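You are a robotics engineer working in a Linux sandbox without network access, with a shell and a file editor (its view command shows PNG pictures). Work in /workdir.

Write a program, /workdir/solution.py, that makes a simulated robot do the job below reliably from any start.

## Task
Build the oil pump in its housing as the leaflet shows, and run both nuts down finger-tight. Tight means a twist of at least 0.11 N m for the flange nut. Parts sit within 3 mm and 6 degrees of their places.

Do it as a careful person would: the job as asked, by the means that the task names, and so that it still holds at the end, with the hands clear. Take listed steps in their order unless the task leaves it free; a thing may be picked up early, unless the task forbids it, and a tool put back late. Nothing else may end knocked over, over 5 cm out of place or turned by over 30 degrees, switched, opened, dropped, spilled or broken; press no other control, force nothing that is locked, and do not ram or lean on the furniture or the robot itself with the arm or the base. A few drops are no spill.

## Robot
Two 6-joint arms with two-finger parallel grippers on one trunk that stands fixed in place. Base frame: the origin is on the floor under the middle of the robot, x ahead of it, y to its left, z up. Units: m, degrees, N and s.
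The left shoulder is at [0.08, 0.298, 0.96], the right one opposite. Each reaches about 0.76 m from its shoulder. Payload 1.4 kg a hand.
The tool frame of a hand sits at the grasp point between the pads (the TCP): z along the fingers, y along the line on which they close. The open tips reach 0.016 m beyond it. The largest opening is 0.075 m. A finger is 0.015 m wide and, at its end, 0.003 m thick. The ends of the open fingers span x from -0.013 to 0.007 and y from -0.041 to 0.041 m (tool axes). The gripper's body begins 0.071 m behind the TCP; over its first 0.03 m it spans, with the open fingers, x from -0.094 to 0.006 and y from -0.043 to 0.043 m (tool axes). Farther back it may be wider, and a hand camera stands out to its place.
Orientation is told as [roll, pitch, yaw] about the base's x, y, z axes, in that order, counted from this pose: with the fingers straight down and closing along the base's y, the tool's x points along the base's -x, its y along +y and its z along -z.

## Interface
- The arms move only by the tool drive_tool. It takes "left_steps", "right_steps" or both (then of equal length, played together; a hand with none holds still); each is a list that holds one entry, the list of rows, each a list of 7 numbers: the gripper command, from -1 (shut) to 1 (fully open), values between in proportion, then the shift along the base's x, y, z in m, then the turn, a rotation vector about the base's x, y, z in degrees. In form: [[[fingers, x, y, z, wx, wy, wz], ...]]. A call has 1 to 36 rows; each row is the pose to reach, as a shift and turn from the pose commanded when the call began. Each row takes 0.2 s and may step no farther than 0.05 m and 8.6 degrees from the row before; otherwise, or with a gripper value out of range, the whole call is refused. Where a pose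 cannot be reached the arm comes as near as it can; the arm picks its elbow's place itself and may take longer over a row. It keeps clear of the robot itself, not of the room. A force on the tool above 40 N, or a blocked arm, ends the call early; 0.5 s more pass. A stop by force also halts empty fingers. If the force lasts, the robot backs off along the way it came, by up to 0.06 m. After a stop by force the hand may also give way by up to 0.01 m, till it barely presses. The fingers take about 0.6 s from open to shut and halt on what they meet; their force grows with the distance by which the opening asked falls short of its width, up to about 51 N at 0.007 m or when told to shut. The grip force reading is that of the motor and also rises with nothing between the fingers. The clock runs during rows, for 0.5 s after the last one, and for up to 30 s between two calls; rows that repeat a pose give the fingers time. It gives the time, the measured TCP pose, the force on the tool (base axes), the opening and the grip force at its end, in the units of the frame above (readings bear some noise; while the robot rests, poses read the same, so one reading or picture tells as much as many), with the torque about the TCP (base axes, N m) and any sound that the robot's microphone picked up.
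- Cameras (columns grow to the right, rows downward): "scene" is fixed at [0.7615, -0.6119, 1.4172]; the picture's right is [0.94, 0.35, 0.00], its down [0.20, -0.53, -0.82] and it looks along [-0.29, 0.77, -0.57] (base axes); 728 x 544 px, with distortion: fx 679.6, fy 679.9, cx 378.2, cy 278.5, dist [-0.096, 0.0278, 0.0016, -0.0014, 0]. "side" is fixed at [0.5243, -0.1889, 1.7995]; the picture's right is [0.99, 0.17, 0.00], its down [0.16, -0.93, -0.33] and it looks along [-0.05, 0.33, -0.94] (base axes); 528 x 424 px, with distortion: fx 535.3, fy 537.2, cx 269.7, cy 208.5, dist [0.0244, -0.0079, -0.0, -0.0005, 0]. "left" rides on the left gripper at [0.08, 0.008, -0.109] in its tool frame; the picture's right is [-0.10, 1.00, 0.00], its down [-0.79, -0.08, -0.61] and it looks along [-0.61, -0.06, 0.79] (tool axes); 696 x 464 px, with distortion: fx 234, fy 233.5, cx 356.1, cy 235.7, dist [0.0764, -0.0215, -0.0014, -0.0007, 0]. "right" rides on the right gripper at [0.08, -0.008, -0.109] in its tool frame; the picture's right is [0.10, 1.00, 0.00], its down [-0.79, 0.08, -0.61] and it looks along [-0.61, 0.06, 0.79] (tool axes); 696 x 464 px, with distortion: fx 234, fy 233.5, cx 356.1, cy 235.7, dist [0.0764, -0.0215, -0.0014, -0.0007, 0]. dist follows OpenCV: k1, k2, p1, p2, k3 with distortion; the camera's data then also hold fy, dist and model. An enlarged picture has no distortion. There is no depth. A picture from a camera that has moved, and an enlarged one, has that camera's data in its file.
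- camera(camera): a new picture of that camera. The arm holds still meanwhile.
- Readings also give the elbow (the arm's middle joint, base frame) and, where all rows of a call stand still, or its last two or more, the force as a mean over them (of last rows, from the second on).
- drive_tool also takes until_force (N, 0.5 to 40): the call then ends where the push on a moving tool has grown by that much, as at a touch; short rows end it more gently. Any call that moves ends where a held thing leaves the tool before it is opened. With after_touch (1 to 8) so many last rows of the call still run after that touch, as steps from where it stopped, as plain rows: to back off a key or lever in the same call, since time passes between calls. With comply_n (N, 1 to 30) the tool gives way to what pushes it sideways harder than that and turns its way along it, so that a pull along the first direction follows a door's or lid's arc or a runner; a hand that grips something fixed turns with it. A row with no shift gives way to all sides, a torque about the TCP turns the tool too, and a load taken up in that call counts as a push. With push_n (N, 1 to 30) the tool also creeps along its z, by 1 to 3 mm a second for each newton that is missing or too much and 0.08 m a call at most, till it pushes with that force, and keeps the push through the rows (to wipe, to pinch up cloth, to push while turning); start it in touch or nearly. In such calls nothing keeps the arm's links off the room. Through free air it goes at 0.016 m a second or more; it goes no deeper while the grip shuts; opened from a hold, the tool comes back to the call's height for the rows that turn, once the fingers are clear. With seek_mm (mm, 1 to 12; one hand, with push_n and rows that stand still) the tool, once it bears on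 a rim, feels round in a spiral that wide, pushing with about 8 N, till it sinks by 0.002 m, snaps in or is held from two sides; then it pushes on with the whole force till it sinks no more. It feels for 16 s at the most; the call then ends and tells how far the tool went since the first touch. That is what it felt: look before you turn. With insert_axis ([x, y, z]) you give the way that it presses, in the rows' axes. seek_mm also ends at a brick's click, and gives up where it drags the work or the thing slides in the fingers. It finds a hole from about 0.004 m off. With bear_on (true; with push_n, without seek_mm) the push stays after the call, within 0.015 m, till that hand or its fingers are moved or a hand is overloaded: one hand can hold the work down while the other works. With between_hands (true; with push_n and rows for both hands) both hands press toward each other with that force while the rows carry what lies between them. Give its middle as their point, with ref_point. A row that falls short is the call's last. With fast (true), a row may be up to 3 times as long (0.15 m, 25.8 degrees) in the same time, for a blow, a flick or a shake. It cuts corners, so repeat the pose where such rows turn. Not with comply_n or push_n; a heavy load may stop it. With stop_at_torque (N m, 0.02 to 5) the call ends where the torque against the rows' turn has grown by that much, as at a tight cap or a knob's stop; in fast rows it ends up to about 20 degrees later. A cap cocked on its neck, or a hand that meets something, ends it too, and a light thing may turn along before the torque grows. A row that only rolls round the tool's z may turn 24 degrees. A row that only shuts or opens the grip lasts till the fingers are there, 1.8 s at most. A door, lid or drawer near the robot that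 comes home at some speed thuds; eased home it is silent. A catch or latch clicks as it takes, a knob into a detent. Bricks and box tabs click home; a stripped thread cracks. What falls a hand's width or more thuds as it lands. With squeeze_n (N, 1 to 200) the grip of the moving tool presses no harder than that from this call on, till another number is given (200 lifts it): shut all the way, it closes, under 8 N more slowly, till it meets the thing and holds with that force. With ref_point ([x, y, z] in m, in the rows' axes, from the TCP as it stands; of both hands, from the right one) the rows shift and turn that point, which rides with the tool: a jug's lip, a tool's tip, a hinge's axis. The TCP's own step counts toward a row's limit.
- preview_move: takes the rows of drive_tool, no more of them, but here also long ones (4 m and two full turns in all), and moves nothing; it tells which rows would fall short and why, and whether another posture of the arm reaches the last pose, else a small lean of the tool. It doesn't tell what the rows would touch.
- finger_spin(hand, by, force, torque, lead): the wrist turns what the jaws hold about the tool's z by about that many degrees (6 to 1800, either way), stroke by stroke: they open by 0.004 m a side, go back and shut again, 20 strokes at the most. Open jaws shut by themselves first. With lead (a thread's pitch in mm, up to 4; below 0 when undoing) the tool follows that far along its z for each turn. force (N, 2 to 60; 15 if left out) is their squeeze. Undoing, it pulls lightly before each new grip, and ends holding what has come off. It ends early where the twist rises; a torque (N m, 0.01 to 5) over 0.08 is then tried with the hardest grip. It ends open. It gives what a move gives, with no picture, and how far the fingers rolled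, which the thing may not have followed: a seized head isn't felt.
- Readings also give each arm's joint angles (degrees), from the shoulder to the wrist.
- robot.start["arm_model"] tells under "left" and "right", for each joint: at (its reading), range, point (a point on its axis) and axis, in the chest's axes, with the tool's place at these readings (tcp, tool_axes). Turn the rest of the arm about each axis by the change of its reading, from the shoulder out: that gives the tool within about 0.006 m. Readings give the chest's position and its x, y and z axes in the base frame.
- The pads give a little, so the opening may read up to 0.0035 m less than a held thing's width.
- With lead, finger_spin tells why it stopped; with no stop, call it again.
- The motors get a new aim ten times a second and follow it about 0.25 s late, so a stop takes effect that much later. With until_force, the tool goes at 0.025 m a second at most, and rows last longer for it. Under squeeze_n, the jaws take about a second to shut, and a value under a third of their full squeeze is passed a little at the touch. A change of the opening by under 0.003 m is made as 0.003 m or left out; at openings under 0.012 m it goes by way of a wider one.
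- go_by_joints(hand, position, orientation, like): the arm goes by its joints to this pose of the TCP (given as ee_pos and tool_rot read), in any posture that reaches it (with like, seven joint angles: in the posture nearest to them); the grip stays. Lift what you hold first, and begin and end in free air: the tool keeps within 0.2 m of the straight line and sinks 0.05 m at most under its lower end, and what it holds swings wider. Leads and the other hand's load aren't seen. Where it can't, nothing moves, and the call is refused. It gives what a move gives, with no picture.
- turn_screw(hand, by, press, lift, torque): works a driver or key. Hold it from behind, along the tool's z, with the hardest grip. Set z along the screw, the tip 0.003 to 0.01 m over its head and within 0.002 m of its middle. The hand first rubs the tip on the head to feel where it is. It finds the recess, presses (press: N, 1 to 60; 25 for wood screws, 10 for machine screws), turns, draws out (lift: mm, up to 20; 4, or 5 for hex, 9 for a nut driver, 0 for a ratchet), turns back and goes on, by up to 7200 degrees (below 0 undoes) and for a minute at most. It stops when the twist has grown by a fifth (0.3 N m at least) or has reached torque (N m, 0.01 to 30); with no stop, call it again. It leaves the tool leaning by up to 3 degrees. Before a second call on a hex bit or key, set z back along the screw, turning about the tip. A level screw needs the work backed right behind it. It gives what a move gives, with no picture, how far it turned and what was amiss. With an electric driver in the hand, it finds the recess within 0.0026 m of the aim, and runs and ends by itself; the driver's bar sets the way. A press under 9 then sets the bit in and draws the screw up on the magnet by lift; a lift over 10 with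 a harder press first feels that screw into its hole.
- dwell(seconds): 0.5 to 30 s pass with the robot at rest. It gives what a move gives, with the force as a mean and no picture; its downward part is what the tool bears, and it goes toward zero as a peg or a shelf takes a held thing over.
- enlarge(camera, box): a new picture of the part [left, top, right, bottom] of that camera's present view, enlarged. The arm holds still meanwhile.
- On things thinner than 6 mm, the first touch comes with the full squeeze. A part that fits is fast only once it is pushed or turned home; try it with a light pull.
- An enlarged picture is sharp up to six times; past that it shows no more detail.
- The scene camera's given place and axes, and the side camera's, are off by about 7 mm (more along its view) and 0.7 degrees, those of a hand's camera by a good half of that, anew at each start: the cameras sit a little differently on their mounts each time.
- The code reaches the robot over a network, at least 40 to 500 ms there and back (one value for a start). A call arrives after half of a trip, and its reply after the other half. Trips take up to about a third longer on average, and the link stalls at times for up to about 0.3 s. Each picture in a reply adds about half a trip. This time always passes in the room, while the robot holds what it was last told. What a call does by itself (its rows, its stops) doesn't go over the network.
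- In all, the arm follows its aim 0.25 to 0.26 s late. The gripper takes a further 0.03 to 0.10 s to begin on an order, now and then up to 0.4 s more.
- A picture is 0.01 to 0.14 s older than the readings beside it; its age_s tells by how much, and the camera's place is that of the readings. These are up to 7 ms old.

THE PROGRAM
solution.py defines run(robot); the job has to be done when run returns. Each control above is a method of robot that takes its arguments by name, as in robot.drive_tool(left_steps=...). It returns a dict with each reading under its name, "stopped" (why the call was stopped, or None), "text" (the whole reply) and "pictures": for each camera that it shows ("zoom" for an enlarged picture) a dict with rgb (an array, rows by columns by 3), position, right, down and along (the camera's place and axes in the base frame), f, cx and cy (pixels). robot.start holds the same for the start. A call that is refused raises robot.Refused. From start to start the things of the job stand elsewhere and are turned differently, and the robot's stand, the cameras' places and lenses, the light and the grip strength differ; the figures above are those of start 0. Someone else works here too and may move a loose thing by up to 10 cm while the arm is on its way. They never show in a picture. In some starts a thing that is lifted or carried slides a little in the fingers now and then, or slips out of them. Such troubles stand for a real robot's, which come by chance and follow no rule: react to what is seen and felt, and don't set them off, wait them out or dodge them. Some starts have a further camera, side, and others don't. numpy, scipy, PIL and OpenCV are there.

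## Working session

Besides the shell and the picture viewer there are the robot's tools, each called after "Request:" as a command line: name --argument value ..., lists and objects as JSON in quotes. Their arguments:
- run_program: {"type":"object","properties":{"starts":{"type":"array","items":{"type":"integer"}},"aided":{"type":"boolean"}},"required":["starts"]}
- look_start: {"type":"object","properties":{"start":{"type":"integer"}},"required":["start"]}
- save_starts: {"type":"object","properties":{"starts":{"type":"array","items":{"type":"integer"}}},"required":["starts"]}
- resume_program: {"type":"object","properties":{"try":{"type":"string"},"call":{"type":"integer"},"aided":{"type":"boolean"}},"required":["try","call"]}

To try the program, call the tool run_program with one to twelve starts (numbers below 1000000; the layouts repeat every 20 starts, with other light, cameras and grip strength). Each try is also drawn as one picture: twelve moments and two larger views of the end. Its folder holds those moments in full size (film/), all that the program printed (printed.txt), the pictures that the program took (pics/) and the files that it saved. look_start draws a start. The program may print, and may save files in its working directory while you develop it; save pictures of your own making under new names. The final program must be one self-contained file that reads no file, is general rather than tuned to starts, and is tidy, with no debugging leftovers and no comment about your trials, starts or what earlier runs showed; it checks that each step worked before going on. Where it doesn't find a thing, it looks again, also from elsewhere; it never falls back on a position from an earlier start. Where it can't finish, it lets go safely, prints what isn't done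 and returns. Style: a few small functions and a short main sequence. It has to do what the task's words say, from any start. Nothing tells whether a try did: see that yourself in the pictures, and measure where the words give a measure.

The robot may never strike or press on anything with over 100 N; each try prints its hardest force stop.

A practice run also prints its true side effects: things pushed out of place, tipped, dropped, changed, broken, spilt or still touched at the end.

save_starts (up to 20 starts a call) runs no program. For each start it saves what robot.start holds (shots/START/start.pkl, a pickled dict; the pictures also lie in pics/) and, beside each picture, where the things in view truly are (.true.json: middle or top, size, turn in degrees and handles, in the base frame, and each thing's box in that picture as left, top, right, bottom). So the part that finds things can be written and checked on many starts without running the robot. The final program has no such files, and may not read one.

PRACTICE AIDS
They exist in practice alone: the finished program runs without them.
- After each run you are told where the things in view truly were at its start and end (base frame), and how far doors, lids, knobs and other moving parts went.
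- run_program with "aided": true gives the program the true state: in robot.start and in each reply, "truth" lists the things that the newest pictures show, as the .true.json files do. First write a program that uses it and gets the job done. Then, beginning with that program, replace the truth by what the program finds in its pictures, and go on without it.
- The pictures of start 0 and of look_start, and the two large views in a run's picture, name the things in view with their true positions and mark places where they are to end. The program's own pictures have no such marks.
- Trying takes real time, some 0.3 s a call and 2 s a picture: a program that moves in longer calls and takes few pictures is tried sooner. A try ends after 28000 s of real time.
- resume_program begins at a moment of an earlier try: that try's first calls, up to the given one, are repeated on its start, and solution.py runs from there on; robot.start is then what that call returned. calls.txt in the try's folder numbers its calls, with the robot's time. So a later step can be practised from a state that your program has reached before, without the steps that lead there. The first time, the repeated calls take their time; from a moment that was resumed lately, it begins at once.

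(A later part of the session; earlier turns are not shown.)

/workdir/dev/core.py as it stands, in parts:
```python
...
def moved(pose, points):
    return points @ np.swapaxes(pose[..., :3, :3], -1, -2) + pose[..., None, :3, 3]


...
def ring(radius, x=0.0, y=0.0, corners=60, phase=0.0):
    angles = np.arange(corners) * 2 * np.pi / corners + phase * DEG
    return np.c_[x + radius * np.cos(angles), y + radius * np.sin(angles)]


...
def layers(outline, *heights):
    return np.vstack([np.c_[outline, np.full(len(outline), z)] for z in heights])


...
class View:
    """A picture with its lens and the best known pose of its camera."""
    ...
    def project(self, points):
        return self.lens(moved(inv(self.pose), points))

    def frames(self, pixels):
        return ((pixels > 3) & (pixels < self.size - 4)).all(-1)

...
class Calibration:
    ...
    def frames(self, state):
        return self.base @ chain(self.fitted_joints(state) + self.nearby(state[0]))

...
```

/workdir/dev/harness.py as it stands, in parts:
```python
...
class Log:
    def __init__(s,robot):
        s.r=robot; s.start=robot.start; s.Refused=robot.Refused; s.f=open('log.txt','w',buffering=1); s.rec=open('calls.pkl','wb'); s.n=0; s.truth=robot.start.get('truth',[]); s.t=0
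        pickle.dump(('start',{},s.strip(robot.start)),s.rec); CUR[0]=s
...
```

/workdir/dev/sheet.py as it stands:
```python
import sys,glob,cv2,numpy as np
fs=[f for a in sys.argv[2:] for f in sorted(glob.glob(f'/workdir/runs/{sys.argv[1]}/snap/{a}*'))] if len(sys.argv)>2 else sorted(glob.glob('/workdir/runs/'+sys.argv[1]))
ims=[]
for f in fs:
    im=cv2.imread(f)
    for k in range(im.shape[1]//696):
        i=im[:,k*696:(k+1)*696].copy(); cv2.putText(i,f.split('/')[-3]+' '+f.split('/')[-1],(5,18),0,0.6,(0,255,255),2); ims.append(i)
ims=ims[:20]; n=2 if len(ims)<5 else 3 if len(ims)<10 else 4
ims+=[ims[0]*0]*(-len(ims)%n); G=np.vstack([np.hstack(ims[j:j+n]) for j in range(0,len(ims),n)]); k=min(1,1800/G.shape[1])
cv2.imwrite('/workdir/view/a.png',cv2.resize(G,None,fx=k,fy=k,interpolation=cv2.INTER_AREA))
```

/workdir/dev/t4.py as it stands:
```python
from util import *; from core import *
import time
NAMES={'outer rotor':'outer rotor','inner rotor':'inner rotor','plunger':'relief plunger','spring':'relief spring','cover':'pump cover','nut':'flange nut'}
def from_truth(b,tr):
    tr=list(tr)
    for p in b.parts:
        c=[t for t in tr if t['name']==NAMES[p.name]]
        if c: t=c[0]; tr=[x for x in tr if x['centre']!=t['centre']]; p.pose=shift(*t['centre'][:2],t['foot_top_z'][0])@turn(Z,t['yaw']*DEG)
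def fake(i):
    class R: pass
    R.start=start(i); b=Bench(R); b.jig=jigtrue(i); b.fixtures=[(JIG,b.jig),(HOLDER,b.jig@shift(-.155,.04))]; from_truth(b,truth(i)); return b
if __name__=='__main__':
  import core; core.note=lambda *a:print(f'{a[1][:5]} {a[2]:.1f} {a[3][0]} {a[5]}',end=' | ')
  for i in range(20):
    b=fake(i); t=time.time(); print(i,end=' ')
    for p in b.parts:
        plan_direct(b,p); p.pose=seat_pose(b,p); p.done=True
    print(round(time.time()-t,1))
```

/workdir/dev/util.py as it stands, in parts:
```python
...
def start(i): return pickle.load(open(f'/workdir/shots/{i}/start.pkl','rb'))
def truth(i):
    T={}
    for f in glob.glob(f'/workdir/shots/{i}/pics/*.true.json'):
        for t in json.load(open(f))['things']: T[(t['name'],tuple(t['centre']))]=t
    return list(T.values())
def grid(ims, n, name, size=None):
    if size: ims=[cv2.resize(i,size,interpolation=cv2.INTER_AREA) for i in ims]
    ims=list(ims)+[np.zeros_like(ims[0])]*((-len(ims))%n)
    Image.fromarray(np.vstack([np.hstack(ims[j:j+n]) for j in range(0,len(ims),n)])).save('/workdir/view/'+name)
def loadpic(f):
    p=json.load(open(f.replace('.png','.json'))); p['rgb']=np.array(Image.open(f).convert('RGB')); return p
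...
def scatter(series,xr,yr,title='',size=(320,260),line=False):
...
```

View /workdir/view/a.png

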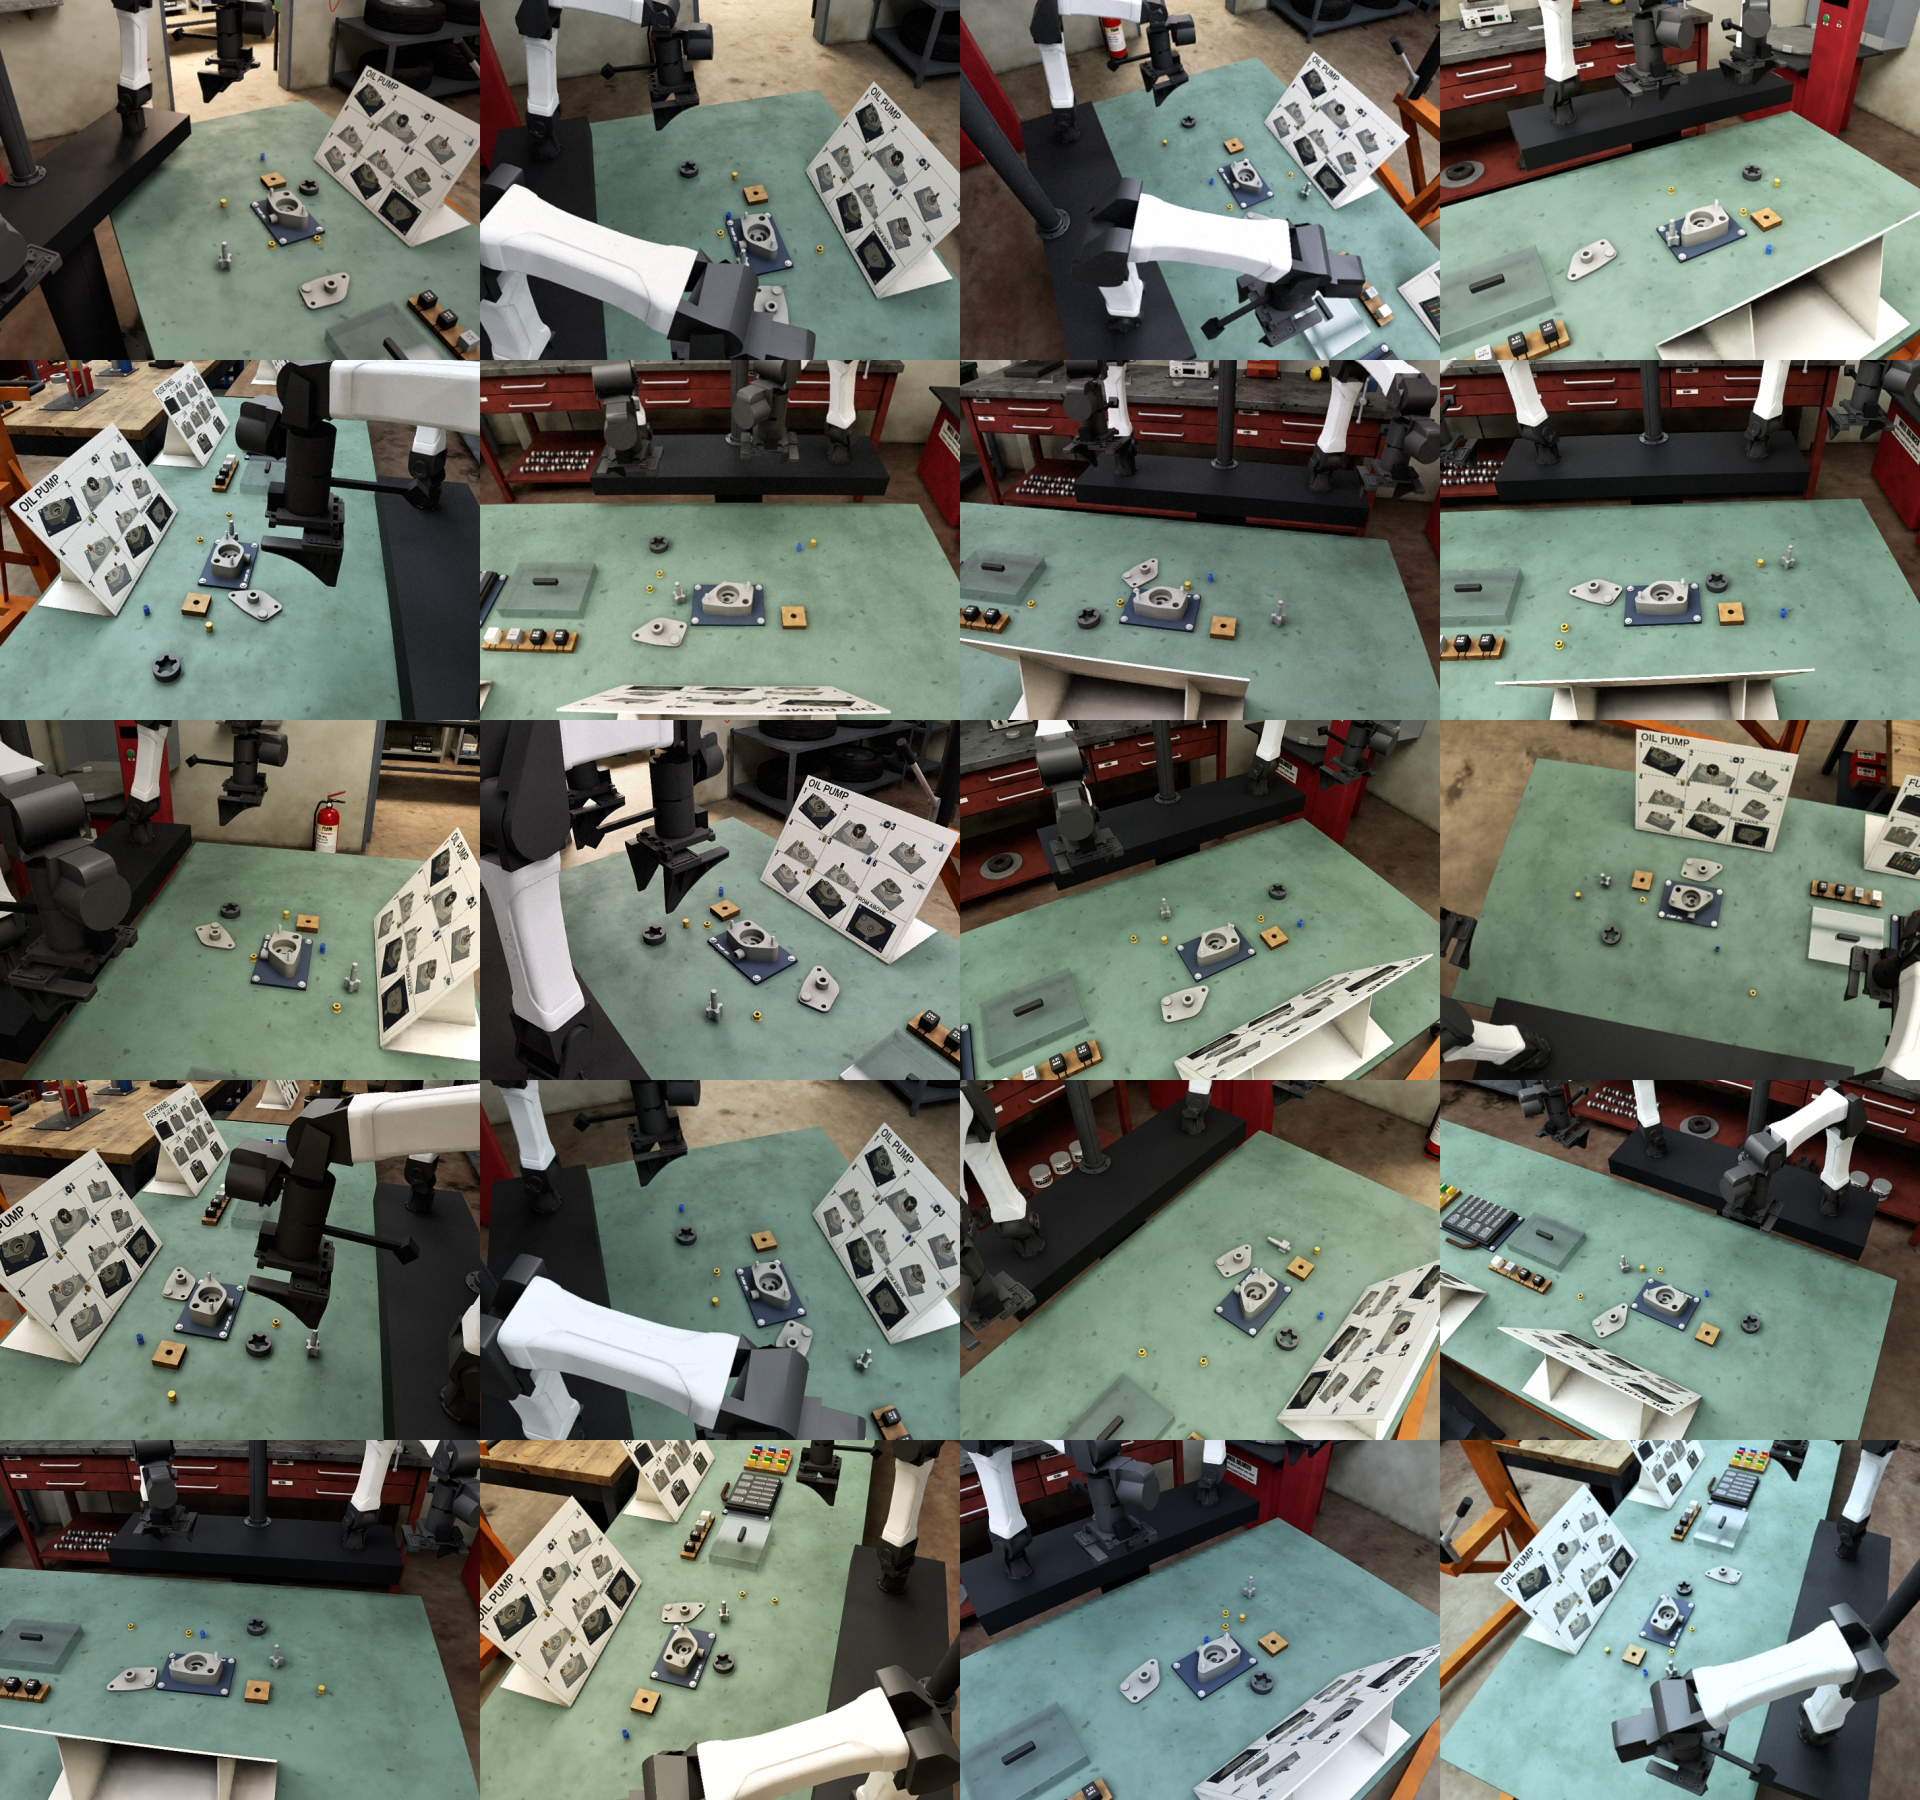

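```bash
cd /workdir/dev; cat > c1.py <<'E'
from t4 import *
reg=pickle.load(open('reg.pkl','rb')); S={}; P=[]
for i in range(40):
    b=fake(i)
    if i<20: P+=[(inv(b.jig)@p.pose)[:2,3] for p in b.parts if p.pose is not None]
    for c in('scene','side'):
        q,pose=reg[i,c]
        if q<.6: continue
        v=View(start(i)['pictures'][c]); v.pose=pose
        L=np.log(cv2.GaussianBlur(v.rgb.astype(np.float32),(0,0),0.7)+8)
        def at(pts):
            px=v.project(pts); px=px[v.frames(px)].round().astype(int); return L[px[:,1],px[:,0]]
        g=at(moved(b.jig,box(np.arange(-.3,.3,.01),np.arange(-.2,.18,.01),[0]))); k=g[:,1]-g[:,0]; ref=np.median(g[k>np.median(k)],0)
        S.setdefault('ref',[]).append([ref]); S.setdefault('table',[]).append(g[::150]-ref)
        S.setdefault('navy',[]).append(at(moved(b.jig,np.array([[70,0,8],[-70,0,8],[45,-40,8],[0,48,8],[70,-25,8]])*MM))-ref)
        S.setdefault('wood',[]).append(at(moved(b.fixtures[1][1],layers(ring(17,corners=4),15)*MM))-ref)
        for p in b.parts:
            if p.pose is None: continue
            pts={'outer rotor':layers(ring(20,corners=5),12),'inner rotor':layers(ring(5,corners=3),20),'cover':layers(ring(24,corners=4),7)}.get(p.name,layers(ring(2,corners=3),7))
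            S.setdefault(p.colour,[]).append(at(moved(p.pose,pts*MM))-ref)
P=np.array(P); print(P.min(0),P.max(0))
S={k:np.vstack(v) for k,v in S.items()}; F={k:np.c_[v[:,0]-v[:,1],v[:,2]-v[:,1],v[:,1]] for k,v in S.items()}
for k,f in F.items(): print(k,np.percentile(f,[8,50,92],axis=0).T.round(2).tolist())
ks=['wood','table','blue','yellow','navy','steel','dark']
grid([scatter([(F[k][:,0],F[k][:,j]) for k in ks],(-1,1),r,size=(600,600)) for j,r in((1,(-1.5,1.2)),(2,(-2.5,.7)))]+[scatter([P.T],(-.5,.5),(-.5,.5),size=(600,600))],3,'a.png')
E
python c1.py
```

```text
[-0.33 -0.23] [0.31 0.15]
ref [[-0.24, -0.18, -0.13], [-0.18, -0.1, -0.04], [4.95, 5.07, 5.27]]
table [[-0.01, 0.01, 0.19], [-0.01, 0.01, 0.13], [-0.94, -0.0, 0.11]]
navy [[0.02, 0.05, 0.18], [0.08, 0.28, 0.33], [-0.82, -0.57, 0.17]]
wood [[0.28, 0.37, 0.44], [-0.32, -0.26, -0.19], [0.05, 0.09, 0.13]]
dark [[0.1, 0.15, 0.19], [0.06, 0.11, 0.15], [-1.97, -0.58, -0.23]]
steel [[0.12, 0.17, 0.21], [0.04, 0.07, 0.1], [-0.5, 0.12, 0.24]]
yellow [[0.19, 0.3, 0.4], [-0.95, -0.53, -0.35], [-0.68, -0.1, 0.29]]
blue [[-0.49, -0.36, -0.18], [0.5, 0.7, 0.85], [-1.13, -0.71, -0.46]]
```

View /workdir/view/a.png

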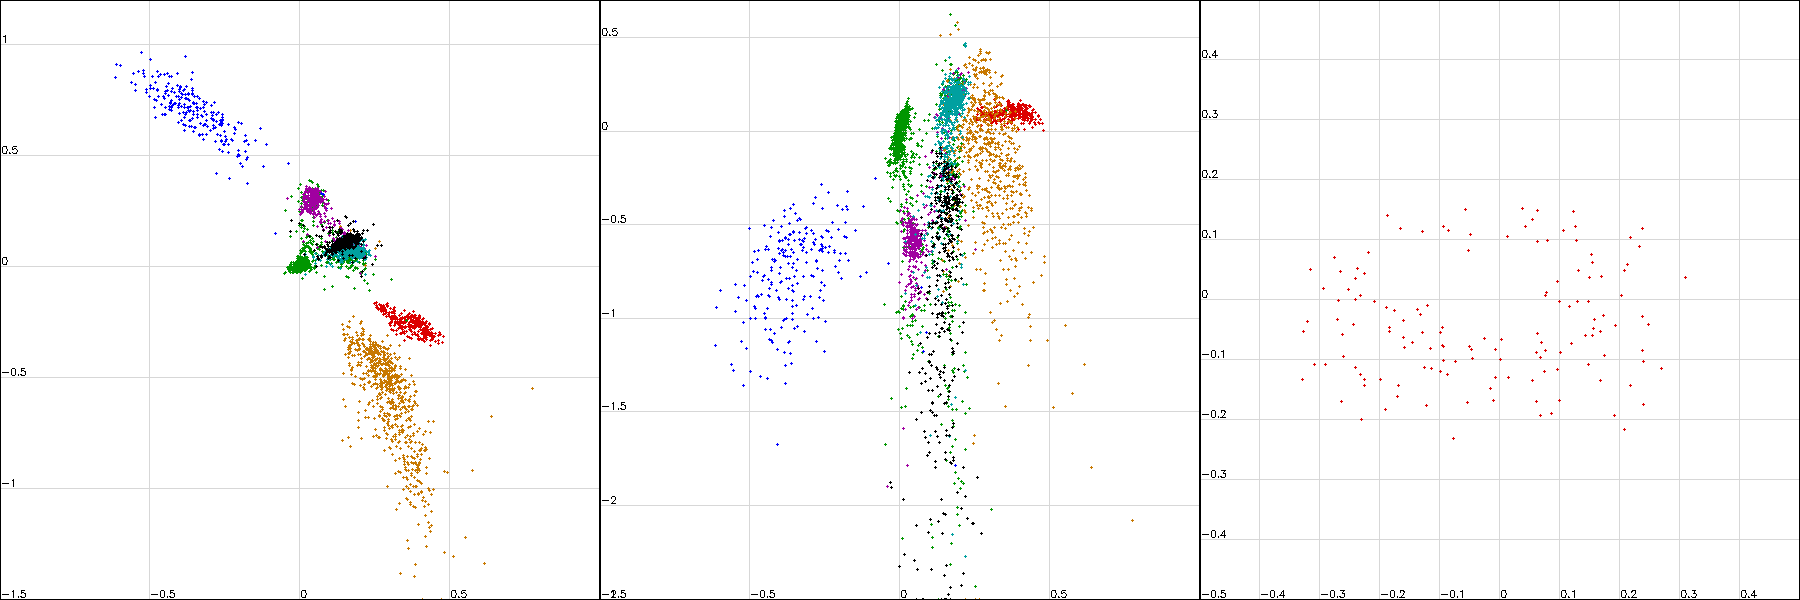

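```bash
cd /workdir/dev; ls ../runs/012_start27/snap | tr '\n' ' '; df -h /workdir | tail -1; du -sh ../runs; python - <<'E'
from util import *
for t in truth(14):
    if 'inner' in t['name']: print(t)
print([ (t['name'],t['centre'],t['size']) for t in truth(5) if not any(k in t['name'] for k in('rotor','nut','relief','fuse'))])
E
python sheet.py 012_start27 $(ls ../runs/012_start27/snap | grep -i spring | head -4 | cut -c1-4)
```

```text
0032_look_outer_rotor.jpg 0035_look_outer_rotor.jpg 0043_held_outer_rotor.jpg 0058_held_outer_rotor.jpg 0062_held_outer_rotor.jpg 0068_held_outer_rotor.jpg 0071_released.jpg 0074_up.jpg 0078_look_inner_rotor.jpg 0081_look_inner_rotor.jpg 0089_held_inner_rotor.jpg 0097_held_inner_rotor.jpg 0103_held_inner_rotor.jpg 0106_released.jpg 0109_up.jpg 0113_look_plunger.jpg 0115_look_plunger.jpg 0122_held_plunger.jpg 0129_held_plunger.jpg 0132_held_plunger.jpg 0137_held_plunger.jpg 0143_held_plunger.jpg 0146_released.jpg 0149_up.jpg 0153_look_spring.jpg 0156_look_spring.jpg 0164_held_spring.jpg 0169_held_spring.jpg 0182_held_spring.jpg 0188_held_spring.jpg 0191_released.jpg 0194_up.jpg 0198_look_cover.jpg 0200_look_cover.jpg 0209_held_cover.jpg 0214_held_cover.jpg 0226_held_cover.jpg 0233_held_cover.jpg 0239_held_cover.jpg 0242_released.jpg 0245_up.jpg 0249_look_nut.jpg 0253_look_nut.jpg 0260_held_nut.jpg 0269_held_nut.jpg 0272_held_nut.jpg 0278_held_nut.jpg 0281_released.jpg 0284_up.jpg 0289_look_nut.jpg 0400_stop.jpg 0429_done.jpg /dev/vda        252G  2.9G   79G   4% /
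1.3G	../runs
{'name': 'inner rotor', 'centre': [0.474, 0.153, 0.753], 'size': [0.032, 0.032, 0.068], 'yaw': -89.0, 'tilt': 90, 'foot_top_z': [0.73, 0.775], 'box': [198, 244, 225, 275]}
[('pump cover', [0.595, -0.183, 0.752], [0.118, 0.07, 0.024]), ('panel cover', [0.49, -0.47, 0.768], [0.203, 0.147, 0.056]), ('fan relay', [0.63, -0.392, 0.764], [0.024, 0.028, 0.036]), ('fan relay', [0.63, -0.444, 0.764], [0.024, 0.028, 0.036])]
```

View /workdir/view/a.png

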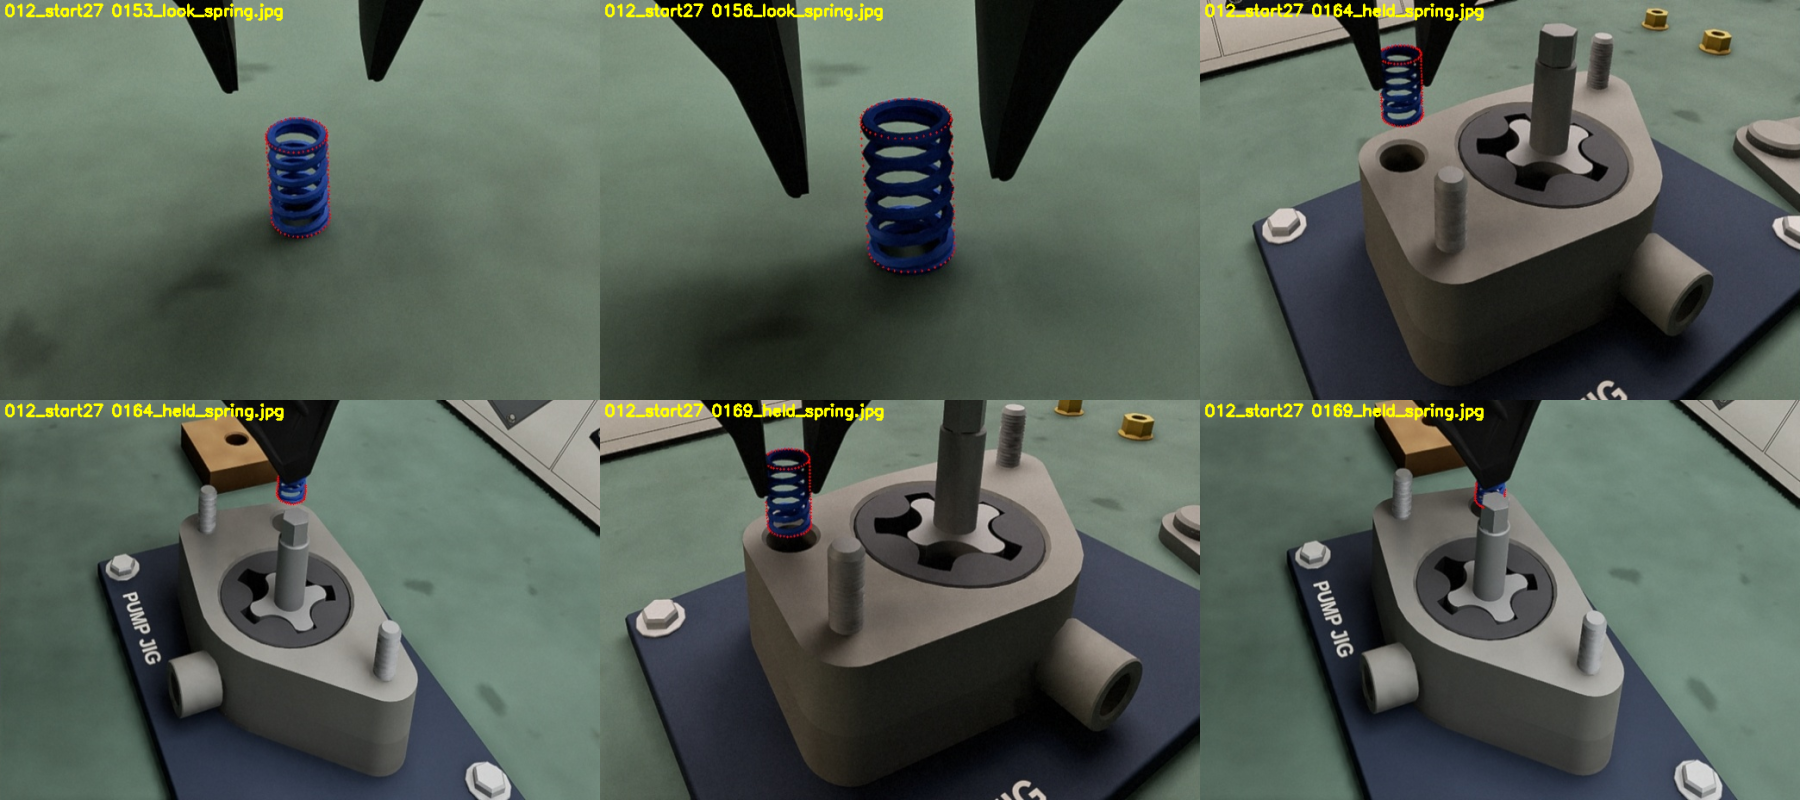

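```bash
cd /workdir/dev; ls ../runs/012_start27/pics | head -5; ls ../runs/012_start27/pics | wc -l; cat > s1.py <<'E'
from t4 import *
import os
R='/workdir/runs/012_start27/'
f=open(R+'calls.pkl','rb'); C=[]
try:
    while 1: C.append(pickle.load(f))
except EOFError: pass
pics=sorted(glob.glob(R+'pics/*.png')); idx=[i for i,c in enumerate(C) if c[0] in('camera','enlarge')]
print(len(pics),len(idx),pics[:6])
pics=pics[-len(idx):]
ims=[]
for n in (153,156,163,168):
    p=loadpic(pics[idx.index(n)]); print(n,pics[idx.index(n)]); im=p['rgb']; m=(im[...,2].astype(int)>1.8*im[...,0]+15); ys,xs=np.nonzero(m); c=int(np.median(ys)),int(np.median(xs))
    im=np.pad(im,((130,130),(130,130),(0,0)))[c[0]:c[0]+260,c[1]+50:c[1]+210]; ims.append(cv2.resize(np.clip(im[::-1,::-1]*1.8,0,255).astype(np.uint8),None,fx=3,fy=3,interpolation=cv2.INTER_CUBIC))
grid(ims,4,'a.png')
E
python s1.py
```

```text
000_left.json
000_left.png
000_right.json
000_right.png
000_scene.json
228
114 110 ['/workdir/runs/012_start27/pics/000_left.png', '/workdir/runs/012_start27/pics/000_right.png', '/workdir/runs/012_start27/pics/000_scene.png', '/workdir/runs/012_start27/pics/000_side.png', '/workdir/runs/012_start27/pics/006_scene.png', '/workdir/runs/012_start27/pics/007_side.png']
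153 /workdir/runs/012_start27/pics/187_zoom.png
156 /workdir/runs/012_start27/pics/190_zoom.png
163 /workdir/runs/012_start27/pics/198_zoom.png
168 /workdir/runs/012_start27/pics/204_zoom.png
```

View /workdir/view/a.png

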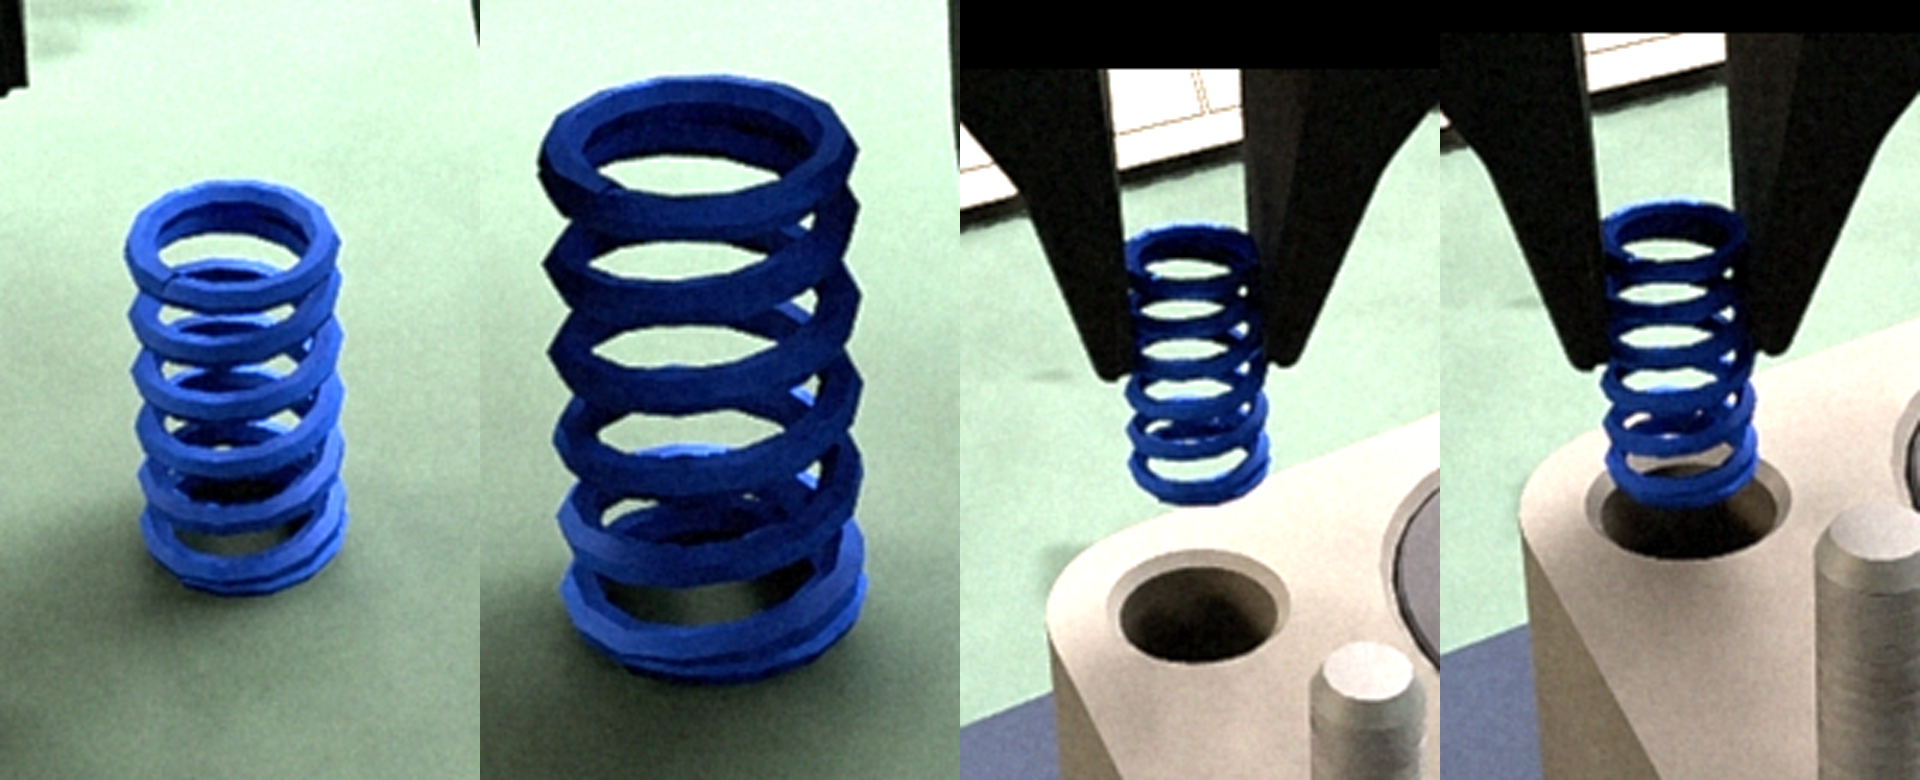

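```bash
cd /workdir; grep -hE "down|wiggle|final|hover" runs/012_start27/log.txt | cut -c1-130; for r in 012_start7 012_start9 012_start16 011_start7 011_start9 011_start16; do echo $r; grep -hE "down|wiggle|final" runs/$r/log.txt | tail -9| cut -c1-130; done; grep -h "left the tool" runs/010_*/log.txt | cut -c1-400
```

```text
[58 118] hover False [-0.12 -1.04 -0.78 -0.42 -0.14 -0.11]
[62 122] hover True [-0.08 -0.04 -2.32 -0.15 -0.11  0.01]
[63 125] down 42.5 [ 0.85 -0.19  1.18 -0.08 -0.22  0.07] ([-0.5, 0.1, -1.8], [0.02, -0.05, 0.01], 0.0508)
[64 127] down 38.5 [ 0.78 -0.21  0.55  0.03 -0.08 -0.03] ([-0.4, -0.1, -2.7], [-0.01, -0.03, -0.03], 0.0508)
[65 128] down 37.5 [ 0.83 -0.29  0.83  0.   -0.13 -0.04] ([-3.9, 2.5, -2.7], [-0.03, -0.02, 0.05], 0.0508)
[66 130] down [ 0.71 -0.21  0.73  0.01 -0.11 -0.04] ([-1.4, 0.9, -1.9], [-0.01, -0.05, 0.05], 0.0508)
[68 130] final [ 0.31 -0.43  0.48 -0.11 -0.01 -0.15]
[97 188] hover True [-0.42  0.18 -2.9  -0.02  0.16  0.32]
[98 191] down 34.5 [ 0.16  0.29 -0.19  0.2   0.12 -0.11] ([-0.4, 0.8, -2.0], [-0.06, 0.05, -0.01], 0.0109)
[99 193] down 30.5 [ 0.44 -0.75  1.2  -0.2  -0.1   0.07] ([2.0, -1.2, -1.5], [-0.01, 0.09, 0.01], 0.0109)
[100 195] down 26.5 [ 0.62 -0.4   0.8   0.01  0.06 -0.05] ([-3.3, 2.6, -2.2], [0.03, -0.04, -0.02], 0.0109)
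[101 197] down [ 0.42 -0.46  2.08  0.    0.06 -0.05] ([-2.0, 1.2, -1.4], [0.0, -0.04, 0.04], 0.0109)
[103 197] final [ 0.37 -0.13  1.87  0.07 -0.06 -0.17]
[129 252] hover True [-0.9  -0.81 -2.9  -0.07 -0.21 -0.22]
[132 254] hover True [-0.56 -0.99 -2.76 -0.11 -0.31 -0.22]
[137 260] hover True [-0.21 -0.24 -2.74 -0.21 -0.33  0.03]
[138 263] down 42.5 [-0.31 -0.24  1.1  -0.01 -0.01 -0.03] ([-1.4, 2.0, -0.5], [-0.03, -0.04, -0.02], 0.0123)
[139 264] down 38.5 [-0.11 -0.07  0.82  0.01 -0.09 -0.1 ] ([3.4, -1.3, 0.0], [0.01, 0.08, -0.02], 0.0123)
[140 266] down 37.5 [-0.53  0.   -0.39  0.02  0.01 -0.05] ([3.2, -1.1, -0.1], [0.02, 0.08, -0.01], 0.0123)
[141 267] down [-0.24 -0.23  0.3  -0.04  0.02  0.04] ([3.1, -1.7, 0.1], [0.06, 0.12, 0.04], 0.0123)
[143 267] final [-0.24 -0.05  0.27  0.16  0.09  0.03]
[169 322] hover True [-0.71  0.   -2.59 -0.13  0.08 -0.08]
[182 340] hover True [-0.16 -0.06 -2.41 -0.15 -0.05  0.09]
[183 343] down 42.5 [ 0.89  0.11  0.66 -0.06 -0.35  0.13] ([3.2, -0.9, 0.0], [0.1, 0.04, 0.02], 0.0112)
[184 345] down 38.5 [ 1.34 -0.08  0.29 -0.   -0.29  0.04] ([0.5, 0.4, -0.4], [-0.01, 0.0, -0.04], 0.0112)
[185 346] down 36.5 [ 1.29 -0.34  0.97  0.   -0.12  0.  ] ([-1.6, 1.5, -0.5], [0.0, 0.02, -0.04], 0.0112)
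[186 348] down [ 1.11 -0.32  1.06 -0.06 -0.18  0.05] ([0.0, 0.6, -0.5], [-0.07, 0.0, 0.0], 0.0112)
[188 348] final [ 0.84 -0.24  0.78 -0.08 -0.16  0.06]
[214 402] hover True [-0.91 -0.19 -3.2   0.03 -0.1  -0.04]
[226 419] hover True [-0.41  0.01 -2.99  0.09 -0.17 -0.21]
[227 422] down 82.5 [ 0.83  0.87  2.68  0.16 -0.17  0.06] ([2.6, 2.1, 0.2], [-0.06, 0.08, 0.04], 0.0248)
[228 423] down 78.5 [ 0.91  0.96  2.67  0.05 -0.01  0.06] ([-8.4, -5.8, -1.9], [0.0, -0.07, -0.01], 0.0248)
[229 425] down 74.5 [-0.42 -0.14 -0.66 -0.12  0.25  0.04] ([-4.5, -3.6, -1.0], [-0.02, -0.03, -0.07], 0.0248)
[233 428] hover True [ 0.51  0.24 -3.12 -0.3   0.05  0.36]
[234 431] down 63.5 [ 0.5   0.43  0.67 -0.03 -0.13  0.13] ([0.8, -0.8, -0.7], [-0.07, 0.06, -0.03], 0.0248)
[235 433] down 59.5 [ 0.73  0.61 -0.04 -0.05 -0.1   0.13] ([1.5, 0.0, -0.6], [-0.11, 0.05, 0.0], 0.0248)
[236 435] down 55.5 [ 0.69  0.62  0.24  0.01 -0.18  0.13] ([0.2, -1.4, -0.1], [-0.07, 0.04, -0.03], 0.0248)
[237 437] down [ 0.64  0.65  0.47 -0.12  0.01  0.13] ([-5.0, -4.8, -1.0], [-0.03, -0.02, 0.0], 0.0248)
[239 437] final [ 0.43  0.6   0.17 -0.03  0.02 -0.02]
[269 497] hover True [-0.81 -0.05 -3.03  0.06  0.15  0.17]
[272 500] hover True [ 0.04  0.44 -2.52  0.14  0.11  0.16]
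[273 502] down 63.5 [-0.1  -0.7   1.25 -0.03 -0.08 -0.03] ([-1.6, -0.6, -1.3], [-0.01, -0.03, 0.01], 0.0119)
[274 504] down 59.5 [-0.14 -0.45  0.32  0.03 -0.11 -0.06] ([-0.5, 0.5, 0.3], [-0.12, 0.0, -0.03], 0.0119)
[275 506] down 56 [-0.12 -0.44 -2.99  0.04 -0.12 -0.06] ([-0.8, 0.4, 0.4], [0.0, -0.07, -0.01], 0.0119)
[276 508] down [-0.39 -0.26 -2.87  0.01  0.09 -0.01] ([0.0, -0.4, 3.1], [0.0, -0.02, -0.05], 0.0119)
[278 508] final [-0.57 -0.55 -3.03  0.13  0.03 -0.  ]
012_start7
[270 544] down 63.5 [-0.9  -0.05 -1.   -0.08  0.13  0.03] ([-2.9, -1.1, -0.5], [0.05, -0.09, -0.03], 0.0119)
[271 546] down 59.5 [-1.04 -0.01 -4.55 -0.07  0.17  0.04] ([-2.2, -0.1, 1.8], [-0.03, -0.07, -0.05], 0.0119)
[272 548] down 56 [-0.88  0.04 -7.47 -0.08  0.17  0.04] ([0.7, 1.2, 3.3], [-0.04, -0.06, -0.01], 0.0119)
[273 551] down [-0.86  0.05 -7.48 -0.07  0.17  0.04] ([0.0, 1.1, 4.5], [-0.05, -0.04, -0.04], 0.0119)
[275 551] final [-0.54 -0.29 -8.31 -0.17  0.34 -0.08]
[276 555] wiggle [ 1.07 -0.88 -3.25 -0.04 -0.11  9.81] ([0.4, 0.1, 1.6], [-0.07, 0.02, 0.04], 0.0119)
[277 559] wiggle [ 0.93 -1.6  -2.68 -0.96 -0.63 -7.48] ([-2.8, -0.1, 1.8], [0.0, 0.2, -0.52], 0.0129)
[278 563] wiggle [-0.13 -1.45 -2.59 -0.24 -0.05 19.71] ([3.2, 1.4, 0.1], [0.02, -0.03, 0.02], 0.012)
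[279 567] wiggle [-0.12 -2.3  -2.97 -0.26  0.18 -0.  ] ([-1.4, -0.5, 1.9], [-0.05, 0.05, -0.02], 0.012)
012_start9
[46 110] down 63.5 [-1.06 -0.31 -0.9  -0.01  0.36 -0.05] ([-1.5, -0.3, 0.3], [0.01, 0.0, 0.02], 0.0119)
[47 112] down 59.5 [-0.35 -0.13 -1.19  0.01  0.26 -0.05] ([-4.9, -1.4, -0.2], [-0.1, -0.03, -0.02], 0.0119)
[48 114] down 56 [ 0.03 -0.23 -2.57 -0.03  0.06 -0.08] ([-3.6, -0.4, 1.6], [-0.03, 0.05, 0.0], 0.0119)
[49 116] down [ 0.02 -0.34 -2.69 -0.08  0.06 -0.02] ([-0.5, 0.1, 1.6], [0.04, 0.06, 0.09], 0.0119)
[51 116] final [-0.09 -0.02 -2.89  0.1  -0.26 -0.03]
012_start16
[66 149] down 63.5 [ 0.11 -0.37  0.21  0.16 -0.1  -0.08] ([1.4, 1.2, -1.0], [-0.08, 0.03, 0.05], 0.012)
[67 151] down 59.5 [ 0.67 -0.22 -0.02 -0.11 -0.1  -0.13] ([0.6, 1.0, -0.4], [-0.03, 0.0, 0.04], 0.012)
[68 153] down 56 [ 0.18 -0.21 -2.5  -0.14  0.03 -0.11] ([-2.9, -0.2, 0.8], [0.03, -0.12, -0.01], 0.012)
[69 155] down [ 0.15 -0.03 -2.51 -0.13  0.03 -0.09] ([-2.4, 1.1, 1.7], [-0.08, 0.04, -0.04], 0.012)
[71 155] final [-0.06 -0.03 -2.92  0.08 -0.19 -0.07]
011_start7
[59 130] down 64 [ 0.65  0.39  0.48 -0.1  -0.08  0.15] ([-3.3, -2.2, -1.8], [0.04, 0.01, -0.06], 0.0119)
[60 132] down [-0.51  0.34 -0.88 -0.03  0.1   0.07] ([1.5, 0.5, -0.2], [0.04, 0.04, 0.06], 0.0119)
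[62 132] final [-0.23  0.37 -0.94  0.04  0.15  0.04]
011_start9
[60 129] down 64 [-1.   -0.36 -1.49  0.05  0.1  -0.07] ([0.2, 0.1, 0.2], [-0.09, 0.06, 0.05], 0.0119)
[61 130] down [-1.98 -0.96 -1.76 -0.31  0.27  0.18] ([-2.7, -1.1, 1.0], [-0.03, 0.02, 0.01], 0.0119)
[63 130] final [-2.39 -0.66 -1.94 -0.37  0.3   0.2 ]
011_start16
[55 132] down 64 [-0.41 -0.16 -0.23 -0.02 -0.1  -0.07] ([-0.2, 0.6, 0.7], [0.02, 0.06, 0.08], 0.012)
[56 133] down [-1.15  0.48 -0.46  0.01  0.03  0.24] ([0.3, -0.1, 0.6], [0.01, -0.04, 0.0], 0.012)
[58 133] final [-0.93 -0.08 -0.25  0.02  0.04  0.19]
[81 181] TEXT drive_tool stopped in row 10 (right hand): the held thing left the tool; the commanded pose is now the measured one ['stopped in row 10 (right hand): the held thing left the tool; the commanded pose is now the measured one']
[43 95] TEXT drive_tool stopped in row 7 (right hand): the held thing left the tool; the commanded pose is now the measured one ['stopped in row 7 (right hand): the held thing left the tool; the commanded pose is now the measured one']
```

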